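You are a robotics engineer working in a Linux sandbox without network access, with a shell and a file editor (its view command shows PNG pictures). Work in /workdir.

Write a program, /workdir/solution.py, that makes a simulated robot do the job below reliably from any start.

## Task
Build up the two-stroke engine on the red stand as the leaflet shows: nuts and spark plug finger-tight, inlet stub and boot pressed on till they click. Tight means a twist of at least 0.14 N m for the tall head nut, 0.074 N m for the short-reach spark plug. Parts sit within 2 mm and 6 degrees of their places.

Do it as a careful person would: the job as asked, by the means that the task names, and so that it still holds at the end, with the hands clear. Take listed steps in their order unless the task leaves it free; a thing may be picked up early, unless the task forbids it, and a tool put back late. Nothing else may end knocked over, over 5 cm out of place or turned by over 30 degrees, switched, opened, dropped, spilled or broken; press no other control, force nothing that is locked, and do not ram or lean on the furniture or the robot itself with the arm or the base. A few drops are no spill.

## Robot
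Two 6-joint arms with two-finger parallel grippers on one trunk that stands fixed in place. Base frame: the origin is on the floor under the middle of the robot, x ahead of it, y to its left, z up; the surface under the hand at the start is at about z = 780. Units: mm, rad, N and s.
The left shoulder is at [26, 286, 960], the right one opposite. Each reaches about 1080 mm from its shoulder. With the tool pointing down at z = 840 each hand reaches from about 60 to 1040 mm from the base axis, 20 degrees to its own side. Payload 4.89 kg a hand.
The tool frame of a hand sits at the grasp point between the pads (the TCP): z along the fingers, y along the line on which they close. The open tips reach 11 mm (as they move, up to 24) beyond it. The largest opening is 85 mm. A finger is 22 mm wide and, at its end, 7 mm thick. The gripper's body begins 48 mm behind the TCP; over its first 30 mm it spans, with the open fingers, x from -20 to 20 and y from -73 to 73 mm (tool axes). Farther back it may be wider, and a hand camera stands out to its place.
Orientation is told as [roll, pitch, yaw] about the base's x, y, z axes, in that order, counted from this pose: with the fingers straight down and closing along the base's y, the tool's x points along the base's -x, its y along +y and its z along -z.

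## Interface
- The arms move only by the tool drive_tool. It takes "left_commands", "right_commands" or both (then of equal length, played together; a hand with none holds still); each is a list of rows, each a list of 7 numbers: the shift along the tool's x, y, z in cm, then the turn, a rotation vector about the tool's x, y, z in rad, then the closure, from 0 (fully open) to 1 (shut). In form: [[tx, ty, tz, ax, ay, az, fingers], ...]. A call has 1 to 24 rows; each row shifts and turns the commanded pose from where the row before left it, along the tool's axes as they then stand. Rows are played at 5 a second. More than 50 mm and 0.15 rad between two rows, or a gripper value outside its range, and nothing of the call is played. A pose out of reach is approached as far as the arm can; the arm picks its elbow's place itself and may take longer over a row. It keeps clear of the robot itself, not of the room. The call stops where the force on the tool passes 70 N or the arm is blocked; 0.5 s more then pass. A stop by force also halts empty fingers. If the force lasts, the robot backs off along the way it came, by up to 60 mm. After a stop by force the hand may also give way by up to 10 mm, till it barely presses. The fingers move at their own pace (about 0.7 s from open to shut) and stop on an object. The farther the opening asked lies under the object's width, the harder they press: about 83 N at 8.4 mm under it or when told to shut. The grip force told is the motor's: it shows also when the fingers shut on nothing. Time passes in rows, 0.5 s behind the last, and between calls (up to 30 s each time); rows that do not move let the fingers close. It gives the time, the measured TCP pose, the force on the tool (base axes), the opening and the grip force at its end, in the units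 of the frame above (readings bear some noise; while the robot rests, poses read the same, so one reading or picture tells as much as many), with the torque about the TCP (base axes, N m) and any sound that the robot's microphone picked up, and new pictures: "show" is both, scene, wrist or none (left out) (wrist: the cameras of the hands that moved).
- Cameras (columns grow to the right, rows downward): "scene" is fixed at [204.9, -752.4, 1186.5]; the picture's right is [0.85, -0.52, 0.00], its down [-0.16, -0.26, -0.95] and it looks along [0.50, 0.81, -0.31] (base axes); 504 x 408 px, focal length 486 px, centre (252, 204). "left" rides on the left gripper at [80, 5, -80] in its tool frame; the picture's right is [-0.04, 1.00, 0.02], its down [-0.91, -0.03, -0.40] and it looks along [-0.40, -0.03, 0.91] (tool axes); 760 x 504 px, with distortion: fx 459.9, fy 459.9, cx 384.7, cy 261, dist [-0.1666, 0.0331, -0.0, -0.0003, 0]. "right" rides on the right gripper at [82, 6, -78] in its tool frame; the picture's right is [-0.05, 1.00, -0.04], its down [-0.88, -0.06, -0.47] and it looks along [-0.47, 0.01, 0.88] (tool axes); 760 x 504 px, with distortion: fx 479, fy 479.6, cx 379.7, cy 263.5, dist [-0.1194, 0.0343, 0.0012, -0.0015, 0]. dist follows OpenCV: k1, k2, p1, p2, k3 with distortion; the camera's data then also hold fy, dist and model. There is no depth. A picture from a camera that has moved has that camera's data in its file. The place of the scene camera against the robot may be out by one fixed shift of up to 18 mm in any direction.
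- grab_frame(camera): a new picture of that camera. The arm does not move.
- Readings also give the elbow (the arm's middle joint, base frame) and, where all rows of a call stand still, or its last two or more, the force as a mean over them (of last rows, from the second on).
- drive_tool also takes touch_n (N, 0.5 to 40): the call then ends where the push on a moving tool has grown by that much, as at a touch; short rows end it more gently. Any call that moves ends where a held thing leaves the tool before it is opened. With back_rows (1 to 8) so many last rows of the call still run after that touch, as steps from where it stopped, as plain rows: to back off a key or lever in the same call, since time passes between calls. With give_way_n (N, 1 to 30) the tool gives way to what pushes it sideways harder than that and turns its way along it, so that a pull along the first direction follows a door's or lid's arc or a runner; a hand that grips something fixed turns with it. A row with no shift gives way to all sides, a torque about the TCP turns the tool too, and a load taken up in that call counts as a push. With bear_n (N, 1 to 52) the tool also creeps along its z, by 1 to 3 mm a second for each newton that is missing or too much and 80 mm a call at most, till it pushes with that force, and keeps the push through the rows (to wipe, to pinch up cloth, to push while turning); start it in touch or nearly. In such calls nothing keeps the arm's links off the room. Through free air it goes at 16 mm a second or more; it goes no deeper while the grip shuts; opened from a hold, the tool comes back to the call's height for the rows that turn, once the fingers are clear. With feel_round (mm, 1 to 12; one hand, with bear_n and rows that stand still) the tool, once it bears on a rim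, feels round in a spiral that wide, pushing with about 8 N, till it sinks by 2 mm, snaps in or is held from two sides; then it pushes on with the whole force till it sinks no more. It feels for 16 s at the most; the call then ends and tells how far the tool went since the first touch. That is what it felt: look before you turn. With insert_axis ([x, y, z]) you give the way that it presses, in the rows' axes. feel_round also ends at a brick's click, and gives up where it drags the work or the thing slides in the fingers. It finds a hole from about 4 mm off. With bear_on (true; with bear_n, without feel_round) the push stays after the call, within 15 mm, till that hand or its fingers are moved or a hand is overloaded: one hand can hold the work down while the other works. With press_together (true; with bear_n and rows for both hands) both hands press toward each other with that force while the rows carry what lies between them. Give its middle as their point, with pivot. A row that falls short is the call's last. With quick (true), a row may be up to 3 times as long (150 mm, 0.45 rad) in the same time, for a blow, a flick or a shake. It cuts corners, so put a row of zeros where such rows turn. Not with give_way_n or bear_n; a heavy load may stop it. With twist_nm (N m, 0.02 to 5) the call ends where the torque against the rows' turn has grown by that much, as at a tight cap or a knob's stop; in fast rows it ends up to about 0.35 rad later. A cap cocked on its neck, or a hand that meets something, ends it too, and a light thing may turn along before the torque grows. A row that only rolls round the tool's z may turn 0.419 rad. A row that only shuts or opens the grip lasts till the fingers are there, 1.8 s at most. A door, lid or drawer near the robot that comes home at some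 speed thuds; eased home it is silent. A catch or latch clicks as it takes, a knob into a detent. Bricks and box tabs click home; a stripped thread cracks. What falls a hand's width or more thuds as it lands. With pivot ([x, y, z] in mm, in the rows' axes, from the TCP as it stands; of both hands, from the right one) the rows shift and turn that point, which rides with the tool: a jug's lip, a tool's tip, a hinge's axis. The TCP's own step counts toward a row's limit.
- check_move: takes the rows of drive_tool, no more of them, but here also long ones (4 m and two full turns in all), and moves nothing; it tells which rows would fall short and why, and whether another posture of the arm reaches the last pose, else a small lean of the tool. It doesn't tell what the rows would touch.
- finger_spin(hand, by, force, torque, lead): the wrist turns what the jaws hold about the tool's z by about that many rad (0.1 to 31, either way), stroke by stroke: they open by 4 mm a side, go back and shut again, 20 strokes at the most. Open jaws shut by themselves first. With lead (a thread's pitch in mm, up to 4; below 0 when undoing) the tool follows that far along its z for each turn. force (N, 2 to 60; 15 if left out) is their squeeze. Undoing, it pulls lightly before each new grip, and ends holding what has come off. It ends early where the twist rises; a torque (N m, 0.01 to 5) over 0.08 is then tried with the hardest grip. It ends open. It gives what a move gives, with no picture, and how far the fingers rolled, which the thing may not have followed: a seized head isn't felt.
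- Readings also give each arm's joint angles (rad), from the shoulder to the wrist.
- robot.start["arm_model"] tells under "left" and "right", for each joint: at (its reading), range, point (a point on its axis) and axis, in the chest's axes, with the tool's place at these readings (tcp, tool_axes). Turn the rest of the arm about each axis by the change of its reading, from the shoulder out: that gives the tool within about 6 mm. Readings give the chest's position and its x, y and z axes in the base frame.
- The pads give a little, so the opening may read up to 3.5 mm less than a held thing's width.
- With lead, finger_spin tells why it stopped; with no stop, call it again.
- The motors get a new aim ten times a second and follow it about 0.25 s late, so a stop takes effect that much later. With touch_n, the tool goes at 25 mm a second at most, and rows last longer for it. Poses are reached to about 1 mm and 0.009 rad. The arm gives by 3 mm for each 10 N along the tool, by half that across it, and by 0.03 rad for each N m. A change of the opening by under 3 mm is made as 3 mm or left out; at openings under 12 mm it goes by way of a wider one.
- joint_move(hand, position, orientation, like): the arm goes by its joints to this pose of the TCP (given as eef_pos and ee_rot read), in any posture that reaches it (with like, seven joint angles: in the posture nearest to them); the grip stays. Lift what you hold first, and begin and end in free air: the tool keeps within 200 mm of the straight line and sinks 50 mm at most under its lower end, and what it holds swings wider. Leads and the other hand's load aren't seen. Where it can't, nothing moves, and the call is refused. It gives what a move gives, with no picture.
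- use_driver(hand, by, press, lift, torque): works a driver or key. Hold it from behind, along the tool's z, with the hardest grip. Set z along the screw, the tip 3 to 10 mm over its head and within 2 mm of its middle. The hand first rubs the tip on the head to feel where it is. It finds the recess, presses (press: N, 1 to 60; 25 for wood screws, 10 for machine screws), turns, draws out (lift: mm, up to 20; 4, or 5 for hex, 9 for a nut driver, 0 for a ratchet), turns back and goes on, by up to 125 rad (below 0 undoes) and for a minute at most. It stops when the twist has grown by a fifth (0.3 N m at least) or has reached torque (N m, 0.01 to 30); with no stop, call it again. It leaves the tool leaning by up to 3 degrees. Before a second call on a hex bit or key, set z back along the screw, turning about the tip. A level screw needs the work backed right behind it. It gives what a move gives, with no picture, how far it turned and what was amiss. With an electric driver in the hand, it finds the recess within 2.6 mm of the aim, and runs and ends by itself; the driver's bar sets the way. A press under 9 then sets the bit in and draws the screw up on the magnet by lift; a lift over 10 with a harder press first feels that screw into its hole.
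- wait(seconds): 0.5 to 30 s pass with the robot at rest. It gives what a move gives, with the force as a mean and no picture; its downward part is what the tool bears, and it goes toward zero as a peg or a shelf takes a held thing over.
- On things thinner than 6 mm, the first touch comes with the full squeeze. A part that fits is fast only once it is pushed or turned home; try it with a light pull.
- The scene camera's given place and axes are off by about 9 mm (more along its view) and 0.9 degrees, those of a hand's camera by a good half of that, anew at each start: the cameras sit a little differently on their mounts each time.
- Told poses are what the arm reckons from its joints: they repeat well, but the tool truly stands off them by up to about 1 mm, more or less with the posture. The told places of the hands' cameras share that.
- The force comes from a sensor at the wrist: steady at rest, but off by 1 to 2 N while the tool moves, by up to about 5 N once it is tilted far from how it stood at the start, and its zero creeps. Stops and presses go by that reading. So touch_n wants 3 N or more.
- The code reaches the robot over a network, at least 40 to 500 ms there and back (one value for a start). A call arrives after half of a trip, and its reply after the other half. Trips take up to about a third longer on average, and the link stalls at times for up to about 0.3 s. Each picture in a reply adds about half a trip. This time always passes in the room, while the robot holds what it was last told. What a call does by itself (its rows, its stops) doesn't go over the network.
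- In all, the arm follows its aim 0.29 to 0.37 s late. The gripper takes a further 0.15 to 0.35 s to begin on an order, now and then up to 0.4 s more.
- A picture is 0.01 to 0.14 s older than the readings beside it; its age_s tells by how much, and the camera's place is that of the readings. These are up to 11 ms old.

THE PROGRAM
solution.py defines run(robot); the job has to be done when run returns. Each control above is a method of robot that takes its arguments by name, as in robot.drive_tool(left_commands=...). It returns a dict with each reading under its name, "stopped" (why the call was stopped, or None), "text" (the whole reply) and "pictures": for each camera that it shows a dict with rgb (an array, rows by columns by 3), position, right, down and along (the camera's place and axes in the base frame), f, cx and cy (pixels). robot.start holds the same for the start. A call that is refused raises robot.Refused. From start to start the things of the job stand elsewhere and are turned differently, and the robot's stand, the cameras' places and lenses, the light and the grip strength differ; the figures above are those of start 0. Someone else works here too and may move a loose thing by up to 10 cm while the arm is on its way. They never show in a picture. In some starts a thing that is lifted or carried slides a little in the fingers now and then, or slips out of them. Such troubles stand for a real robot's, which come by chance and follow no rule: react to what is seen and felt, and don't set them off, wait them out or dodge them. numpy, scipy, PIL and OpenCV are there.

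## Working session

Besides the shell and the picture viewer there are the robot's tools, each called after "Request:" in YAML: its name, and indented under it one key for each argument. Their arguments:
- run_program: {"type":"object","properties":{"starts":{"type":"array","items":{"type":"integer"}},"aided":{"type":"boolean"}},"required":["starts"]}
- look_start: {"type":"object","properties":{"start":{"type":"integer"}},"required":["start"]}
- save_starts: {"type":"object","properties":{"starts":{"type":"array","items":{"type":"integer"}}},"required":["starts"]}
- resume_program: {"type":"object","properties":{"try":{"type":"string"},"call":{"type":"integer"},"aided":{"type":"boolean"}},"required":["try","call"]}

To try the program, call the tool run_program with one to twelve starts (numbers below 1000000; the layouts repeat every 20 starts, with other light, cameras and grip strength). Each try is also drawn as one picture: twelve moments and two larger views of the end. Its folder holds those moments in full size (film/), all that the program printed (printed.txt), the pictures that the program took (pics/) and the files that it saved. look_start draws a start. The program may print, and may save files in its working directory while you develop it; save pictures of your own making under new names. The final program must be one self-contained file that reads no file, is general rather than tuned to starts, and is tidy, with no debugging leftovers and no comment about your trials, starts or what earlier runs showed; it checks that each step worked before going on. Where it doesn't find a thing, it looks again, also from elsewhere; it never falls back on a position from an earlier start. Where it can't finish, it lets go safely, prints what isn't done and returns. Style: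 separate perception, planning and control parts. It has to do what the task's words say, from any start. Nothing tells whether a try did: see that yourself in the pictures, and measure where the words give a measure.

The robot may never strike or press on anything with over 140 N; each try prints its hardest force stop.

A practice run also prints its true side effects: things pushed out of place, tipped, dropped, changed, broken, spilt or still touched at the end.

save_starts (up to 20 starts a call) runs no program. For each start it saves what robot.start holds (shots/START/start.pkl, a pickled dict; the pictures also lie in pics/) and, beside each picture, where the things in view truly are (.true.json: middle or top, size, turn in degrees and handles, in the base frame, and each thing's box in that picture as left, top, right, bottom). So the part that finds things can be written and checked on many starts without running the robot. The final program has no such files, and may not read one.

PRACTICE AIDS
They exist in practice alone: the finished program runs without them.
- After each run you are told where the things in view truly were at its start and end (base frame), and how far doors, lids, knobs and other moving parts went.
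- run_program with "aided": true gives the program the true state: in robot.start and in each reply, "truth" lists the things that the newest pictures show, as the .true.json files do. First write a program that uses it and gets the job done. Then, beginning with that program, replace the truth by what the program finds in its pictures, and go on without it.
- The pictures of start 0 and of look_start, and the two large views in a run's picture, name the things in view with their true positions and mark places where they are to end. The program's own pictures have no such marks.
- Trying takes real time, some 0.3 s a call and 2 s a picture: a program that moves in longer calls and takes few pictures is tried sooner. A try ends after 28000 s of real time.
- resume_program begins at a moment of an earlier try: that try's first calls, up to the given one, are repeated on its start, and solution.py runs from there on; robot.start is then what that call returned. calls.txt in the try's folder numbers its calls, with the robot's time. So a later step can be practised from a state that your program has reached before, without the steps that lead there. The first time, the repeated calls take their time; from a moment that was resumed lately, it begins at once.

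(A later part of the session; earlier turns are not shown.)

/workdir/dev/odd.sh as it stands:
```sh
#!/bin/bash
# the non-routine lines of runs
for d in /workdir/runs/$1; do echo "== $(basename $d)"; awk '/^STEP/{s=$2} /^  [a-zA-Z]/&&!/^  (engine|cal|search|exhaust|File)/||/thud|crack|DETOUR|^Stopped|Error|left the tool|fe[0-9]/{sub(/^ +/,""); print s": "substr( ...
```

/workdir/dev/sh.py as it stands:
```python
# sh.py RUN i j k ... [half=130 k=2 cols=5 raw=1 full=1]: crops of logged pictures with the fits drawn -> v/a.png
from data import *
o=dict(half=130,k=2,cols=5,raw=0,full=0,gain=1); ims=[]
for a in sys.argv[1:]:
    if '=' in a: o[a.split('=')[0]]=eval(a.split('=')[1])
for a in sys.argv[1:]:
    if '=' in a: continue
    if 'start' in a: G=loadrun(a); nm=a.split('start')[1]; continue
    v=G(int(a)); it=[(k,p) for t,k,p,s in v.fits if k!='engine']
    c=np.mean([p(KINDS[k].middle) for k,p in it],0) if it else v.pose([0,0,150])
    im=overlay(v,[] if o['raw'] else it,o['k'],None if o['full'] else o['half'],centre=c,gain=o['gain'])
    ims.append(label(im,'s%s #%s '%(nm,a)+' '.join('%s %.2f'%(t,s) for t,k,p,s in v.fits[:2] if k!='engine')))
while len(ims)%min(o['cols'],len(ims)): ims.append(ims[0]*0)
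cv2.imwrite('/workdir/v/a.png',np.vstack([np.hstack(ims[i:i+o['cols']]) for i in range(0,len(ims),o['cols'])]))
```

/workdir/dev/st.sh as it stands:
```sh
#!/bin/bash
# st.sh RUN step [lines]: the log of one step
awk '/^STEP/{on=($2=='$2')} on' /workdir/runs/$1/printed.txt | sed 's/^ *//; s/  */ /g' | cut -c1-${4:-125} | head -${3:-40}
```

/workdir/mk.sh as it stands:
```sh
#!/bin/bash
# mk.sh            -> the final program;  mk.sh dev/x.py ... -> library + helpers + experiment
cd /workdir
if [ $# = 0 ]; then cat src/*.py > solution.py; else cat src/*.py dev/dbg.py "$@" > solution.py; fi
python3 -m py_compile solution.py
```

```bash
cd /workdir && dev/st.sh 041_start291 6 44 140 | tail -33; cat dev/x5.py | head -60; grep -n "def finger_boxes" -B12 -A14 src/*.py
```

```text
plan DETOUR head gasket [543. 184. 794.] 17.1/14.8 a-1.00 h3.7 p3.3 s-8 open 8.0 fall 0.0
again #130 0.83 [-0.06 -1.11 0. ] 0 deg
1177 to4 d[ 0.1 0.1 -4.1] F[ 0.7 -0.5 0.4] Tz0.04 w81.2/0 
1178 be18 d[ 0.4 -1.2 -0.8] F[-0.2 0.2 17.8] Tz0.03 w78.4/6 
1182 d[ 0.5 -0.7 1.2] F[ 0.2 -0.4 0.6] Tz-0.03 w72.4/1 the held thing left the tool; the commanded pose is now the measured o 
the head gasket slipped out
search #134 he147(546,185,794) he39(573,-8,804)
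search close #137 he145(546,185,794)
plan DETOUR head gasket [546. 185. 794.] 19.1/16.8 a-1.00 h3.7 p3.3 s-8 open 8.0 fall 0.0
again #138 0.80 [-0.43 -0.87 0. ] 0 deg
1233 to4 d[-1.2 0.6 -4.3] F[ 0.9 -0.6 0.6] Tz0.07 w81.2/0 
1234 be18 d[ 1. -0.5 -0.9] F[ 0. 1.7 17. ] Tz0.11 w82.0/3 
the fingers missed the head gasket
search #142 he152(548,188,794) he36(615,27,819)
search close #145 he143(548,187,794)
plan DETOUR head gasket [548. 187. 794.] 21.1/18.8 a-1.00 h3.7 p3.3 s-8 open 8.0 fall 0.0
again #146 0.85 [-0.12 -0.92 0. ] 0 deg
1288 to4 d[-0.8 0.5 -3.9] F[0. 0.2 0. ] Tz-0.07 w80.8/0 
1289 be18 d[ 1.1 0. -1.7] F[-0.7 1.9 18.5] Tz0.03 w82.0/4 
1295 d[-1.2 2.4 7.6] F[ 0.4 -0.9 -0.7] Tz-0.02 w71.6/0 the held thing left the tool; the commanded pose is now the measured o 
the head gasket slipped out
search #150 he152(550,189,794)
search close #153 he146(550,189,794)
plan DETOUR head gasket [550. 189. 794.] 23.1/20.8 a-1.00 h3.7 p3.3 s-8 open 8.0 fall 0.0
again #154 0.81 [-0.22 -0.85 0. ] 0 deg
1345 to4 d[-0.1 0.1 -4.2] F[ 0.5 -0.4 0.1] Tz0.01 w81.2/0 
1347 be18 d[ 1.2 -1.9 -0.8] F[-1.9 -1.1 16.8] Tz-0.15 w78.4/5 
1351 d[-0.5 0.4 1.6] F[-0.1 0.2 2.4] Tz-0.11 w72.0/1 the held thing left the tool; the commanded pose is now the measured o 
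the head gasket slipped out
search #158 he149(549,190,794) he37(569,-2,796)
search close #161 he148(549,190,794)
plan DETOUR head gasket [549. 190. 794.] 25.1/22.8 a-1.00 h3.7 p3.3 s-8 open 8.0 fall 0.0
again #162 0.84 [-0.43 -0.76 0. ] 0 deg

# experiment: scraping flat gaskets, dragging with the fingertips
STOP_AT=99
def say(*a): print('  X',*a)
def flat_spot(f,t):
    b=f.bench; rel=b.relief(t.middle,2.0,t); rel1=b.relief(t.middle,1.0,t)
    mid=(b.boards[RACK].pose([-70,76,0])*2+b.engine.p)/3
    S=grid(mid,150,10); S[:,2]=rel.heights(S)
    S=S[(rel.heights(S,58)-rel.heights(S,-58)<.5)&(S[:,2]<b.engine.p[2]+11)&(S[:,0]>min(b.engine.p[0],b.boards[RACK].pose.p[0])-20)]
    for s in sorted(S,key=lambda s:norm(s-mid))[::3][:40]:
        u=Thing(t.kind,resting(t.kind,t.pose.R,t.pose.scale).shifted(s))
        if scr(f,u,-1.2,rel1): return u
def scr(f,t,lean,rel=None):
    rel=rel or f.bench.relief(t.middle,.5,t)
    return cheapest(filter(None,(with_room(g,t,f.arm.linkage,rel) for g in grasps(t,[Grip(76,lean,3.9,3.3,-8,0,sides=4,scraping=True)]))))
def scrape(f,t,lean,press,mode):
    arm=f.arm; t.pose=f.confirm(t).pose; g=scr(f,t,lean)
    if not g: return say(t.kind.name,lean,'no room')
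    tool,depth=f.sight(t,g); arm.settle(tool.shifted(UP*(depth+3)))
    arm.move(tool.shifted(-UP*3),4.0,touch_n=4); arm.press(press); z=arm.pose.p[2]-tool.p[2]
    if mode>0: arm.grip_lightly(g.width,mode)
    else: arm.grip(g.width+mode)
    a=(arm.width-g.width,arm.squeeze,arm.reading('force')[2]); o=arm.pose
    arm.rise(20,3.0); arm.drive(arm.still(5))
    ok=arm.squeeze>.8
    if ok: arm.swing([arm.pose.shifted(UP*60),arm.pose],32)
    say(t.kind.name[:4],(lean,press,mode),'OK' if arm.squeeze>.8 else 'late' if ok else 'fail','z%.1f dw%.1f sq%.1f Fz%.0f -> %.1f'%(z,*a,arm.squeeze),'#%d'%len(LOG)); arm.picture()
    if arm.squeeze>.8: arm.move(o.shifted(UP*3),4.0,touch_n=4)
    arm.grip(g.width+8); arm.rise(30)
def drag(f,t,force):
    arm=f.arm; b=f.bench; t.pose=f.confirm(t).pose; rel=b.relief(t.middle,.5,t)
    top=at_height(t.pose([31,0,0]) if t.kind in GASKETS else t.middle,t.skin[:,2].max())
    best=None
    for k in range(8):
        way=turn_z(k*np.pi/4)[:,0]*30
        if max(rel.rise(t.skin+way*s,2) for s in (.3,.6,1))>2 or rel.rise(t.skin+way,-5)<-3: continue
        p=Thing(TRAY,Pose(top))
        for g in grasps(p,grips(0,[0],[0],[0],sides=8)):
            tool=g.tool_at(p.pose)
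            if arm.linkage.reaches(tool) and all(rel.rise(arm_points(arm.linkage,tool.shifted(way*s),0),2.5)<.6 for s in (0,.5,1)): best=tool,way
    if not best: return say('drag',t.kind.name,'no way')
    tool,way=best; arm.asked_width=0.; f.go(tool.shifted(UP*15)); arm.settle(tool.shifted(UP*8)); arm.move(tool.shifted(-UP*3),2.,touch_n=3.5)
    arm.drive(arm.steps([way/10]*10),bear_n=float(force)); arm.rise(20)
    m=t.middle; b.loose.remove(t)
    if f.seek(t.kind,[(m,110)]):
        d=b.loose[-1].middle-m; say('drag',t.kind.name,force,'tilt %.0f along-axis %.1f'%(np.degrees(t.pose.tilt),abs(t.pose.axis@way)/30),'went %.0f aside %.0f'%(d@way/30,np.cross(way,d)[2]/30))
    else: say('drag',t.kind.name,'lost')
def _run(robot):
    rng=np.random.default_rng(int(sum(robot.start["left_eef_pos"])*10)); f=Fitter(robot); f.survey(); b=f.bench
    def attempt(fn,kind,*a):
        try:
            if not b.of_kind(kind) and f.astray: f.seek(kind,[(f.astray.middle,150)])
            if b.of_kind(kind): fn(f,b.of_kind(kind)[-1],*a)
        except Setback as e: say(kind.name,a,e); f.load=None; f.free_hand()
    V={HEAD_GASKET:[(-1.0,25,5),(-1.0,25,-1.5),(-1.2,6,5),(-1.2,25,-1.5),(-1.2,6,-1.5),(-.8,25,-1.5),(-1.2,25,5)],BASE_GASKET:[(-1.0,25,-.8),(-1.2,6,-.8),(-1.2,25,-.8),(-1.0,6,-.8),(-1.0,12,-2)]}
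    for kind in (HEAD_GASKET,BASE_GASKET):
        t=b.of_kind(kind)[0]; u=flat_spot(f,t)
        if not u: say('no spot'); continue
        try:
            g=cheapest(filter(None,(with_room(g,t,f.arm.linkage,b.relief(t.middle,.5,t)) for g in grasps(t,GASKET_GRIPS[:1]))))
src/c_shapes.py-293-    def sureness(self):
src/c_shapes.py-294-        return self.score / self.kind.sure
src/c_shapes.py-295-
src/c_shapes.py-296-
src/c_shapes.py-297-OPEN = 85.0
src/c_shapes.py-298-
src/c_shapes.py-299-
src/c_shapes.py-300-def tip_reach(width):
src/c_shapes.py-301-    """How far the fingertips stand out beyond the TCP at this opening."""
src/c_shapes.py-302-    return np.interp(width, [0, 8, 15, 30, 50, 70, 85], [23.8, 24.2, 24.2, 23.4, 20.7, 16.2, 10.6])
src/c_shapes.py-303-
src/c_shapes.py-304-
src/c_shapes.py:305:def finger_boxes(width):
src/c_shapes.py-306-    """The finger on the tool's +y side, as boxes of (half width, y from, y to, z from, z to)."""
src/c_shapes.py-307-    face, tip = width / 2, tip_reach(width)
src/c_shapes.py-308-    return [(11, face, face + 7.5, tip - 38, tip), (8, face + 7, face + 14, tip - 38, tip - 4),
src/c_shapes.py-309-            (14, face + 3, face + 31, tip - 62, tip - 38), (20, 0, face + 31, -78, -48)]
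src/c_shapes.py-310-
src/c_shapes.py-311-
src/c_shapes.py-312-def mask_hand(view, tool, width):
src/c_shapes.py-313-    """Marks the part of the picture that the fingers cover."""
src/c_shapes.py-314-    for half, near, far, back, tip in finger_boxes(width)[:3]:
src/c_shapes.py-315-        corners = np.array([(x, y, z) for x in (-half, half) for y in (near, far) for z in (back, tip)])
src/c_shapes.py-316-        for side in (1, -1):
src/c_shapes.py-317-            pixels = view.project(tool(corners * [1, side, 1]))
src/c_shapes.py-318-            cv2.fillConvexPoly(view.free, cv2.convexHull(pixels.round().astype(np.int32)), 0)
src/c_shapes.py-319-    view.free = cv2.erode(view.free, np.ones((7, 7)))
```

```bash
cd /workdir && cat dev/x3.py | head -50; for r in runs/041_* runs/039_* runs/037_start221 runs/037_start229 runs/037_start232; do for s in 4 6; do n=$(dev/st.sh $(basename $r) $s 400 200 | grep -c '^plan'); if [ $n -gt 1 ] || dev/st.sh $(basename $r) $s 400 | grep -q GIVEN; then echo "$(basename $r) s$s: $(dev/st.sh $(basename $r) $s 400 200 | grep -E '^plan|DROP|GIVEN' | sed -E 's/plan (seat|DETOUR)[a-z ]* \[[^]]*\] [0-9./]+ (a[-0-9.]+).*/\2/; s/GIVEN UP.*/FAIL/' | uniq -c | awk '{$1=($1>1?$1"x":""); printf "%s,",$0}' | cut -c1-150)"; fi; done; done
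```

```text
# experiment: forced drops; the nuts are put on but not run down
STOP_AT=99
PDROP=(.4,.4,.3,.3,.5,.2,.4,.3,.12,.12,.12,.12,.35,.35,.35,.35,.3,.5)
def true(n): print('    TRUE',[(t['name'][:4],t['centre'],t['foot_top_z']) for t in STATE.get('truth') or [] if t['name'].startswith(n)])
DROP={}
_drv=Arm.drive
def drive(a,rows,**k):
    f=STATE['f']; st=STATE.get('step')
    if f.load and not k and len(rows)>8 and DROP.get(st) and max(norm(np.array(rows)[:,:3]))>1.2:
        n=int(DROP.pop(st)*len(rows)); rows=[list(r) for r in rows[:n+3]]
        for r in rows[n:]: r[6]=max(0,1-(f.load.grasp.width+5)/85)
        _drv(a,rows); _drv(a,a.still(4)); print('  FORCED DROP',f.load.thing.kind.name,a.pose.p.round(),'engine',f.bench.engine.inverse()(a.pose.p).round()); a.emptied=True
        return 'the held thing left the tool'
    return _drv(a,rows,**k)
Arm.drive=drive
_co=carry_out
TN={REED:'reed',STUB:'rubb',DOWEL:'holl',BASE_GASKET:'gree',BARREL:'finn',HEAD_GASKET:'copp',HEAD:'cyli',WASHER:'head w',NUT:'tall',PLUG:'shor',BOOT:'spar'}
def carry_out(f,st):
    try: _co(f,st)
    except Unfinished as e:
        if 'dev stop' in str(e) or st.kind in (BARREL,HEAD,PLUG): true(TN[st.kind]); raise
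        print('  GIVEN UP',e); true(TN[st.kind]); f.free_hand(); f.astray=None
_haunts=Scout.haunts; Scout.haunts=lambda s,k:_haunts(s,k)[:5]
_screw=Fitter.screw_home; Fitter.screw_home=lambda f,st,h:None if st.kind is NUT else _screw(f,st,h)
_insp=Scout.inspect
def inspect(f,st,e):
    o=_insp(f,st,e)
    return replace(o,p=at_height(o.p,0)) if o is not None and st.kind is NUT else o
Scout.inspect=inspect
_main=_run
def _run(robot):
    rng=np.random.default_rng(int(sum(robot.start["left_eef_pos"])*10))
    for k,p in enumerate(PDROP):
        if rng.random()<p: DROP[k]=rng.uniform(.15,.9)
    return _main(robot)
041_start280 s4:  a0.00, FORCED DROP base gasket [553. 136. 994.] engine [-119. -72. 227.],3x a0.00,
041_start280 s6:  a0.00, FORCED DROP head gasket [531. 245. 994.] engine [-238. -78. 227.], a0.00,
041_start281 s6:  a0.25, a0.00,
041_start282 s4:  a0.00, FORCED DROP base gasket [ 413. 122. 1020.] engine [-156. -47. 219.], a0.00,
041_start283 s4:  a0.00, FORCED DROP base gasket [676. 35. 985.] engine [-20. -8. 226.], a0.00,
041_start285 s4:  a0.00, FORCED DROP base gasket [624. 125. 999.] engine [-177. -92. 227.],3x a0.00,
041_start286 s6:  a0.00, FORCED DROP head gasket [465. 189. 990.] engine [-187. -64. 227.], a0.00,
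041_start287 s4:  a0.00, FORCED DROP base gasket [ 658. 107. 1003.] engine [-26. -14. 225.],6x a0.00,
041_start288 s4:  a0.00, FORCED DROP base gasket [ 584. 31. 1004.] engine [-24. -13. 218.], FAIL,
041_start291 s4: 9x a0.00,
041_start291 s6:  a0.00,16x a-1.00, FAIL,
041_start293 s4:  a0.00, FORCED DROP base gasket [335. 248. 983.] engine [-176. -117. 227.], a0.00,
041_start295 s6:  a0.00, FORCED DROP head gasket [ 624. 135. 1007.] engine [-60. -23. 224.], a0.00,
041_start299 s4:  a0.00, FORCED DROP base gasket [ 616. -9. 1002.] engine [-97. 19. 223.], a0.00, FAIL,
039_start240 s4: 2x a0.00, FORCED DROP base gasket [637. 35. 994.] engine [ -0. 1. 227.], FAIL,
039_start240 s6: 3x a0.00, FAIL,
039_start247 s6:  a0.00, FORCED DROP head gasket [ 620. 264. 1005.] engine [-183. -64. 225.],7x a0.00,
039_start250 s6:  a0.00, FORCED DROP head gasket [ 619. 299. 1009.] engine [-210. -118. 220.], a0.00,
039_start251 s4: 3x a0.00,
039_start251 s6:  a0.00, FORCED DROP head gasket [ 496. 217. 1000.] engine [-306. -22. 226.], FAIL,
039_start254 s4:  a0.00, FORCED DROP base gasket [ 374. 108. 1003.] engine [-85. -99. 225.],12x a0.00,
039_start255 s4:  a0.00, FORCED DROP base gasket [ 587. 162. 1006.] engine [-91. -59. 223.], a0.00,
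037_start221 s6:  a0.25, a-1.20, a0.25,
037_start232 s4: 2x a0.00,
```

```bash
cd /workdir && ./mk.sh dev/x2.py && cp -r src /tmp/src_054
```

```text
(no output)
```

Request:
run_program:
  starts: [301,302,305,306,307,308,309,311,313,315,318,319]

```text
start 301: the simulator could not run this start; take another

start 302: the simulator could not run this start; take another

start 305: the simulator could not run this start; take another

start 306: the simulator could not run this start; take another

start 307: the simulator could not run this start; take another

start 308: the simulator could not run this start; take another

start 309: the simulator could not run this start; take another

start 311: the simulator could not run this start; take another

start 313: the simulator could not run this start; take another

start 315: the simulator could not run this start; take another

start 318: the simulator could not run this start; take another

start 319: the program ran to its end; ended at 695 s after 353 calls; force stops 0; side effects: none; picture: runs/054_start319/film.png
truly, at the start (base frame, mm): reed valve block middle [720.0, -310.0, 814.0], turned 9.0 degrees; green base gasket middle [481.0, 125.0, 807.0], turned -74.0 degrees; finned cylinder barrel middle [586.0, 135.0, 832.0], turned 45.0 degrees; copper head gasket middle [449.0, 242.0, 807.0], turned 97.0 degrees; cylinder head middle [585.0, 286.0, 814.0], turned 118.0 degrees; hollow dowel middle [770.0, -361.0, 800.0], turned 105.0 degrees; head washer middle [545.0, -287.0, 803.0], turned -88.0 degrees; hollow dowel middle [633.0, -369.0, 800.0], turned 46.0 degrees; head washer middle [552.0, -329.0, 803.0], turned 105.0 degrees; head washer middle [558.0, -372.0, 803.0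], turned -88.0 degrees; head washer middle [565.0, -414.0, 803.0], turned 110.0 degrees; rubber inlet stub middle [672.0, -316.0, 809.0], turned -71.0 degrees; tall head nut middle [641.0, -405.0, 800.0], turned -111.0 degrees; tall head nut middle [783.0, -437.0, 800.0], turned 175.0 degrees; tall head nut middle [548.0, -440.0, 800.0], turned -67.0 degrees; tall head nut middle [535.0, -266.0, 800.0], turned -153.0 degrees
truly, at the end (base frame, mm): reed valve block middle [744.0, -116.0, 858.0], turned 147.0 degrees; finned cylinder barrel middle [680.0, -82.0, 901.0], turned -33.0 degrees; copper head gasket middle [449.0, 242.0, 807.0], turned 97.0 degrees; cylinder head middle [585.0, 286.0, 814.0], turned 118.0 degrees; head washer middle [545.0, -287.0, 803.0], turned -88.0 degrees; head washer middle [552.0, -329.0, 803.0], turned 105.0 degrees; head washer middle [558.0, -372.0, 803.0], turned -88.0 degrees; head washer middle [565.0, -414.0, 803.0], turned 110.0 degrees; rubber inlet stub middle [744.0, -116.0, 882.0], turned -89.0 degrees; tall head nut middle [638.0, -405.0, 800.0], turned 165.0 degrees; tall head nut middle [782.0, -440.0, 800.0], turned -102.0 degrees; tall head nut middle [545.0, -442.0, 800.0], turned -151.0 degrees; tall head nut middle [533.0, -263.0, 800.0], turned 122.0 degrees; short-reach spark plug middle [592.0, -261.0, 804.0], turned 56.0 degrees; spark plug boot middle [624.0, -311.0, 804.0], turned 155.0 degrees
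                                                                                                                                                                                                                                                                                                                                                                                                                                                                                                                                                                                                                                                                                                                                                                                                                                                                                                                                                                                                                                                                                                                                                                                                                                                                                                                                                                                                                                                                                                                                                                                                                                                                                                                                                                                                                                                                                                                                                                                                                                                                                                                                                                                                                                                                                                                                                                                                                                                                                                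                                        
END real 1403 step 5 the barrel does not get onto its seat
```

```bash
cd /workdir; ls -d runs/054*; free -m; df -h /workdir /tmp | cat; du -sh runs; ps aux --sort=-rss | head -5 | cut -c1-150; dev/odd.sh '054_start319'; for s in 2 3 4 5; do dev/st.sh 054_start319 $s 60 130; done
```

```text
runs/054_start301
runs/054_start302
runs/054_start305
runs/054_start306
runs/054_start307
runs/054_start308
runs/054_start309
runs/054_start311
runs/054_start313
runs/054_start315
runs/054_start318
runs/054_start319
               total        used        free      shared  buff/cache   available
Mem:            3984         409        3560          13         277        3575
Swap:              0           0           0
Filesystem      Size  Used Avail Use% Mounted on
/dev/vda        252G   14G   69G  17% /
/dev/vda        252G   14G   69G  17% /
12G	runs
USER       PID %CPU %MEM    VSZ   RSS TTY      STAT START   TIME COMMAND
root         1  0.4  0.3  67452 15328 ?        S<Ll Jan04   8:15 /process_api --firecracker-init --addr 0.0.0.0:2024 --max-ws-buffer-size 32768 --bloc
agent    13613  0.0  0.1   7112  4224 ?        R    21:58   0:00 ps aux --sort=-rss
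agent      447  0.0  0.0   6196  3604 ?        Ss   Jan04   0:01 bash /dev/fd/3
== 054_start319
0: 224 be8,fe3.5 d[ -1.3  -0.3 -23.3] F[-0.2 -0.5  0.7] Tz0.01 w21.1/41 it sank and
1: 292  d[-0.3 -1.2 23.3] F[ 0.3  0.4 -0.5] Tz-0.01 w19.6/0 the held thing left the
5: 564 be8,fe3.5 d[-0.8 -0.5  0.1] F[ 2.1 -0.4 -5.2] Tz-0.03 w23.7/67 it sank and b
5: Stopped: the barrel does not get onto its seat. Not done: barrel, head gasket, h
STEP 2 dowel t 299 call 127 real 805
plan seat [ 769. -362. 799.] 0.3/0.0 a0.50 h10.5 p2.5 s4 open 8.0 fall 0.0
again #37 0.78 [ 0.08 -0.03 0. ] 0 deg
308 to4 d[ -0.4 -0.6 -10.8] F[-1.1 -2.5 -0.2] Tz0.21 w17.8/0 
hand #38 0.66 [-0.69 0.3 0.38] [ 0. 0. -0.] w9.6/69
hand #39 0.80 [ 0.35 -0.09 -0.19] [-0. -0. 0.] w9.6/69
follow 0.79 [-0.17 0.19 0. ] 0.03
321 to4.5 d[ 0.3 -0.2 -2.6] F[-1.6 -3.4 -0.6] Tz0.19 w9.6/68 STOP 
323 be8 d[ -0.5 -0.4 -12.5] F[-2. -5.4 0.2] Tz0.18 w9.6/69 
325 to4.5 d[ -0.5 -0.1 -21.9] F[-1.1 -3.3 -1.1] Tz0.17 w9.6/69 STOP 
327 be8 d[ 0.4 0. -16.1] F[-2.9 -5.8 0.3] Tz0.13 w9.6/68 
328 to4.5 d[-0.2 -0.1 -7.8] F[-1.8 -3.2 -1.6] Tz0.14 w9.6/69 STOP 
330 be8 d[ 0.4 0.2 -15.9] F[-4.2 -6.6 1.4] Tz0.23 w9.6/69 
331 to4.5 d[-0.3 -0.2 -4.1] F[-0.4 -2.8 -0.8] Tz0.10 w9.6/69 STOP 
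333 be8 d[ -0.2 0.2 -14. ] F[-2.2 -6.1 1. ] Tz0.19 w9.6/68 
334 to4.5 d[ 0.2 -0.3 -1.1] F[-1.7 -2.4 -1.1] Tz0.12 w9.6/69 STOP 
336 be8 d[ 0.1 0.3 -3.1] F[-6.5 -6.7 6.8] Tz0.19 w9.6/68 
337 to4.5 d[ 0. -0.3 -1.5] F[-0.7 -2.5 -4.7] Tz0.15 w9.6/68 STOP 
lower aim [-0.16 0.65] left 2.2 meets 100.0 fall 0.0
347 to6 d[ 0. 0.2 -12.9] F[-1.4 -2.3 0.1] Tz0.17 w16.3/0 
350 be14 d[-0.1 -0.1 -0.8] F[-2.6 -3.7 14. ] Tz0.16 w9.6/69 
354 to6 d[ 0.4 0. -3.7] F[-0.5 -3. -0.3] Tz0.23 w18.1/0 
357 be30 d[-0.5 0.1 -0.2] F[-4.8 -8.7 28.6] Tz0.25 w9.6/69 
follow 0.79 [-0.43 -0.03 0. ] 0.00
seat #41 0.76 [-0.08 0.04 1.21] y0.5 t0.1
dowel: on
STEP 3 dowel t 369 call 172 real 893
plan seat [ 632. -370. 799.] 3.0/0.0 a0.50 h10.5 p2.5 s4 open 8.0 fall 17.0
again #42 0.74 [ 0.67 -0.23 0. ] 0 deg
381 to4 d[ 0.2 1.1 -11.3] F[-0.3 0. 0.3] Tz0.01 w17.0/0 
hand #43 0.66 [ 0.42 -0.14 -0.23] [ 0. -0. -0.] w9.6/69
hand #44 0.82 [-0.15 0.27 0.08] [ 0. 0. -0.] w9.6/69
follow 0.78 [0.13 0.04 0. ] 0.03
397 to4.5 d[ 0.2 -0.2 -9.7] F[ 0.2 1. -0.7] Tz0.08 w9.6/68 
398 to4.5 d[ 0.1 0.1 -12.5] F[ 0.1 -0.3 -1.1] Tz-0.05 w9.6/69 STOP 
400 be8 d[ -0.1 -0.1 -16.1] F[ 0.9 0.4 -0.8] Tz0.06 w9.6/68 
403 to4.5 d[ 0. -0.2 -49.3] F[-0.2 0.7 -0.1] Tz0.03 w9.6/69 
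lower aim [-0.19 0.08] left 15.7 meets 100.0 fall 16.8
414 to6 d[ -0.3 -0.5 -14.7] F[ 0.7 1.2 -0.3] Tz0.11 w15.9/0 
417 be14 d[ 0.4 0.2 -1.7] F[-1.5 2.7 14.1] Tz-0.01 w9.6/69 
421 to6 d[-1.1 -0.7 -0.4] F[0.3 1.1 1.4] Tz0.04 w18.5/0 
424 be30 d[ 0.5 0.2 -0.4] F[-1.7 -0.3 31. ] Tz0.07 w9.6/69 
follow 0.72 [ 0.38 -0.03 0. ] 0.04
seat #46 0.76 [ 0.11 -0.19 0.41] y-0.3 t0.2
dowel: on
STEP 4 base gasket t 441 call 213 real 969
plan seat [481. 126. 808.] 1.2/0.0 a0.00 h0 p3.2 s0 open 8.0 fall 3.6
again #47 0.73 [-0.03 -0.23 0. ] 0 deg
457 to4 d[-0.4 -1.1 -7.4] F[ 0.4 0.2 -0.3] Tz0.01 w82.5/0 
light w 73.8 asked 73.7 reads 74.0 f 1.5
levels 73.4:4.4 73.7:1.5
hand #48 0.68 [ 0.9 0.03 -0. ] [ 0. -0. 0.2] w74.0/1
hand #49 0.70 [-0.79 -0.03 0. ] [ 0. 0. -0.3] w74.0/0
follow 0.55 [-0.09 0.31 0. ] -0.00
483 to4.5 d[ 0.6 -0.3 -8.9] F[ 0.2 0.1 -0.2] Tz0.00 w74.0/1 
488 to4.5 d[ -0.3 0. -83.4] F[-0.2 -0.6 1.1] Tz0.01 w74.0/0 STOP 
lower aim [-0. 0.19] left 6.6 meets 95.2 fall 3.7
follow 0.42 [0.08 0.12 0. ] -0.05
seat #51 0.68 [ 0.96 -0.12 8.68] y0.8 t6.0
516 to5 d[ -0.4 0.2 -96.9] F[0. 0. 1.6] Tz-0.01 w50.3/0 STOP 
518 be8 d[-0.1 0.1 -0.5] F[-1.2 0.7 7.9] Tz-0.04 w50.3/1 
follow 0.47 [-0.33 -0.03 0. ] -0.03
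seat #53 0.71 [-0.17 0.3 3.34] y-0.4 t0.6
base gasket: on
STEP 5 barrel t 527 call 261 real 1070
plan seat [582. 139. 833.] 0.1/0.0 a0.00 h59 p4 s0 open 8.0 fall 0.0
again #54 0.75 [ 0.26 -0.39 0. ] 0 deg
538 to4 d[ -0.7 0.3 -25.1] F[ 0.2 0. -0.3] Tz0.02 w31.8/0 
hand #55 0.72 [ 0.23 0.34 -0. ] [-0. -0. -0.5] w23.7/67
hand #56 0.73 [0.43 0.21 0. ] [-0. -0. -0.] w23.7/67
follow 0.63 [0.29 0.04 0. ] 0.00
553 to4.5 d[ 0.4 0.1 -8.4] F[ 0. 0. -5.3] Tz0.01 w23.7/67 
557 to4.5 d[ -0.5 0.7 -84.8] F[ 0.2 -0.2 -5. ] Tz-0.01 w23.7/67 STOP 
559 be8 d[ 0.1 -0.1 0. ] F[-0.8 0.2 2.4] Tz-0.01 w23.7/68 
564 be8,fe3.5 d[-0.8 -0.5 0.1] F[ 2.1 -0.4 -5.2] Tz-0.03 w23.7/67 it sank and bears again, or is held from two sides; the commande
566 be25 d[ 0. 0.2 -0.1] F[-2.7 2.4 21. ] Tz-0.02 w23.7/67 
568 be15 d[0. 0. 0.] F[-1.4 1.5 9.7] Tz-0.01 w23.7/67 
lower aim [ 0.07 -0.54] left 3.1 meets 94.0 fall 0.0
follow 0.33 [-0.07 0.06 0. ] -0.12
seat #58 0.69 [ 0.03 -0.25 3.85] y0.2 t0.3
590 to5 d[ -0.3 -0.8 -21.1] F[0. 0.4 1.2] Tz0.00 w43.3/0 STOP 
591 be15 d[-0.4 -0.4 -0.3] F[-1.6 1.1 14.5] Tz0.00 w44.0/3 
follow 0.31 [ 0. -0.28 0. ] 0.06
seat #60 0.66 [ 0.31 -0.27 3.52] y0.1 t0.5
612 to5 d[ 0.3 -0.1 -21.6] F[-0.3 0.4 0.9] Tz-0.01 w42.9/0 STOP 
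614 be15 d[ 0. 0. -0.1] F[-2. 1.9 15. ] Tz-0.03 w42.9/2 
follow 0.32 [-0.21 0.12 0. ] -0.11
seat #62 0.69 [ 0.24 -0.22 3.63] y0.3 t0.4
633 to5 d[ -0.5 0. -21.6] F[-0.5 1. 1.2] Tz0.00 w43.3/0 STOP 
634 be15 d[-0.2 -0.1 -0.2] F[-2.9 2.5 14.4] Tz0.00 w43.7/3 
follow 0.31 [ 0.26 -0.14 0. ] 0.13
seat #64 0.63 [ 0.28 -0.18 3.43] y0.1 t0.5
655 to5 d[ -0.6 -0.2 -21.6] F[-0.3 0.2 0.5] Tz0.01 w42.9/0 STOP 
657 be15 d[-0.2 -0.2 -0.2] F[-1.5 -0.1 14.5] Tz0.00 w43.3/2 
follow 0.33 [-0.26 -0.03 0. ] 0.01
seat #66 0.68 [ 0.15 -0.03 3.75] y0.1 t0.4
674 to5 d[ -0.4 -0.1 -21.6] F[-0.1 -0.2 0.4] Tz-0.01 w42.5/0 STOP 
676 be15 d[-0.1 0. -0.1] F[-1.5 1.3 14.6] Tz-0.04 w42.9/2 
follow 0.33 [ 0.18 -0.01 -0. ] -0.05
seat #68 0.66 [ 0.15 -0.03 3.71] y0.1 t0.3
Stopped: the barrel does not get onto its seat. Not done: barrel, head gasket, head, washer, washer, washer, washer, nut, nut, nut

END real 1403 step 5 the barrel does not get onto its seat
```

```bash
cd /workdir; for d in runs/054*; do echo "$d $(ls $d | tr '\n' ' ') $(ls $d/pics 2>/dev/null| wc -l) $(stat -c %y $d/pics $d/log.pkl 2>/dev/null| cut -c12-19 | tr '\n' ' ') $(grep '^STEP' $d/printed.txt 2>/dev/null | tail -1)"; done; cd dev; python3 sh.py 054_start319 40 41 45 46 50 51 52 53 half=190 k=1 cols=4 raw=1
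```

```text
runs/054_start301 log.pkl pics printed.txt solution.py  234 21:54:57 21:54:11  STEP 15 nut t 1264 call 693 real 3389
runs/054_start302 log.pkl pics printed.txt solution.py  270 21:58:11 21:57:28  STEP 15 nut t 1508 call 761 real 3655
runs/054_start305 log.pkl pics printed.txt solution.py  228 21:51:30 21:50:43  STEP 15 nut t 1326 call 646 real 3177
runs/054_start306 log.pkl pics printed.txt solution.py  248 21:57:42 21:56:56  STEP 15 nut t 1415 call 686 real 3619
runs/054_start307 log.pkl pics printed.txt solution.py  286 21:57:44 21:57:26  STEP 16 spark plug t 1539 call 819 real 3639
runs/054_start308 log.pkl pics printed.txt solution.py  236 21:45:36 21:45:09  STEP 14 nut t 1287 call 592 real 2792
runs/054_start309 log.pkl pics printed.txt solution.py  272 21:57:08 21:56:26  STEP 15 nut t 1533 call 709 real 3519
runs/054_start311 log.pkl pics printed.txt solution.py  372 21:55:00 21:54:23  STEP 15 nut t 1757 call 949 real 3394
runs/054_start313 log.pkl pics printed.txt solution.py  232 21:50:01 21:47:59  STEP 14 nut t 1218 call 590 real 2951
runs/054_start315 log.pkl pics printed.txt solution.py  242 21:48:52 21:48:07  STEP 14 nut t 1331 call 615 real 3084
runs/054_start318 log.pkl pics printed.txt solution.py  288 21:58:05 21:57:25  STEP 16 spark plug t 1510 call 790 real 3523
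runs/054_start319 calls.txt film film.png log.pkl pics printed.txt solution.py  144 21:22:03 21:22:10  STEP 5 barrel t 527 call 261 real 1070
```

View /workdir/v/a.png

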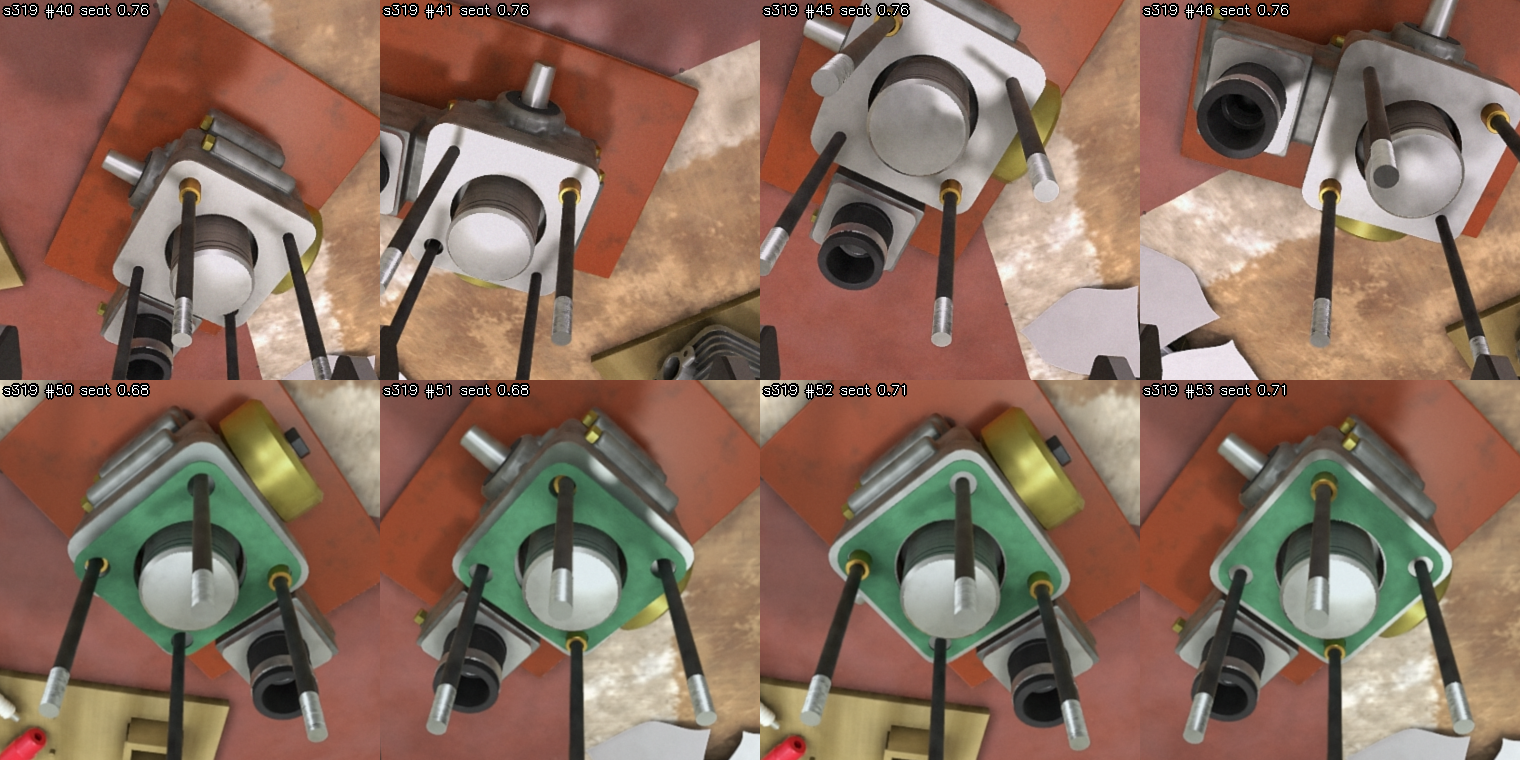

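```bash
cd /workdir; ls runs | tail -15; cat dev/odd.sh
```

```text
051_start291
052_start291
053_start291
054_start301
054_start302
054_start305
054_start306
054_start307
054_start308
054_start309
054_start311
054_start313
054_start315
054_start318
054_start319
#!/bin/bash
# the non-routine lines of runs
for d in /workdir/runs/$1; do echo "== $(basename $d)"; awk '/^STEP/{s=$2} /^  [a-zA-Z]/&&!/^  (engine|cal|search|exhaust|File)/||/thud|crack|DETOUR|^Stopped|Error|left the tool|fe[0-9]/{sub(/^ +/,""); print s": "substr($0,1,'${2:-80}')}' $d/printed.txt | uniq -c | head -${3:-30} | sed 's/^ *1 //'; done
```

```bash
cd /workdir; head -40 runs/054_*319*/printed.txt | cut -c1-220
```

```text
  engine 0.72 [686.73 -76.44 780.  ] y-33.8 t0.0 s 0.9643
  cal 6 1204 0.14 [-1.77 -2.41 -9.44] [-3.09  4.94 -1.47]
  engine 0.77 [683.99 -77.22 783.28] y-33.6 t0.0 s 0.9731
  engine 0.77 [683.99 -77.22 783.28] y-33.6 t0.0 s 0.9731
  cal 11 1847 0.19 [-1.27 -2.49 -8.74] [-3.21  3.66 -0.7 ]
  engine 0.77 [683.93 -77.14 783.48] y-33.6 t0.0 s 0.9711
  engine 0.77 [683.93 -77.14 783.48] y-33.6 t0.0 s 0.9711
  search #10 bo195 nu162 wa160 wa158 in157 wa157 wa156 do154 sp148 nu146 re139 nu138 do132 nu129
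      90 to5 d[  0.3   0.9 -14.7] F[-0.1 -0.3  0.2] Tz0.02 w0.0/59 STOP 
  cal touch 0.07
  cal 9 3067 0.17 [-1.43 -1.38 -7.01] [-8.57  7.88  1.77]
  search #19 ba164 he156 he155 ba152
  exhaust 1 -135 lead -5 []
  exhaust 1 -135 lead -5 []
  exhaust 2 45 lead 4 []
  exhaust 3 45 lead 4 []
  exhaust 4 45 lead 9 []
  exhaust 5 45 lead 9 []
  exhaust 6 45 lead 18 []
  exhaust 7 45 lead 39 []
STEP 0 reed block t 188 call 63 real 676
    plan seat [ 719. -311.  812.] 0.1/0.0 a0.00 h33 p2.5 s0 open 8.0 fall 0.0
    again #27 0.59 [0.28 0.01 0.  ] 0 deg
      204 to4 d[  0.5  -0.8 -13. ] F[ 0.2 -0.3  2.2] Tz0.04 w28.9/0  
    hand #28 0.66 [ 0.24  0.48 -0.  ] [-0.  -0.  -0.3] w21.5/41
    hand #29 0.67 [-0.09  0.03  0.  ] [-0.   0.  -0.1] w21.1/41
    follow 0.62 [ 0.12 -0.18  0.  ] 0.02
      219 to4.5 d[ 0.2  0.1 -4.4] F[-0.5 -0.2  0. ] Tz0.01 w21.1/41 STOP 
      221 be8 d[ 0.  -0.3  0.1] F[-1.5  1.5  7.3] Tz-0.01 w21.1/41  
      224 be8,fe3.5 d[ -1.3  -0.3 -23.3] F[-0.2 -0.5  0.7] Tz0.01 w21.1/41 it sank and bears again, or is held from two sides; the commanded pose 
      225 to4.5 d[0.1 0.  0. ] F[ 0.  -0.6  0. ] Tz0.02 w21.1/41  
      227 be8 d[0.1 0.1 0. ] F[-1.8 -0.8  7.8] Tz0.01 w21.1/41  
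    lower aim [0.14 0.2 ] left -0.5 meets 24.3 fall 0.0
    follow 0.77 [0.24 0.34 0.  ] 0.04
    seat #31 0.73 [0.27 0.15 0.1 ] y1.4 t0.5
reed block: on
STEP 1 inlet stub t 242 call 90 real 735
    plan seat [ 671. -316.  808.] 0.1/0.0 a0.00 h17 p5 s0 open 8.0 fall 0.0
    again #32 0.68 [ 0.21 -0.    0.  ] 0 deg
      252 to4 d[  0.5  -0.1 -22.8] F[-0.4  0.4  0.4] Tz0.03 w37.7/0  
```

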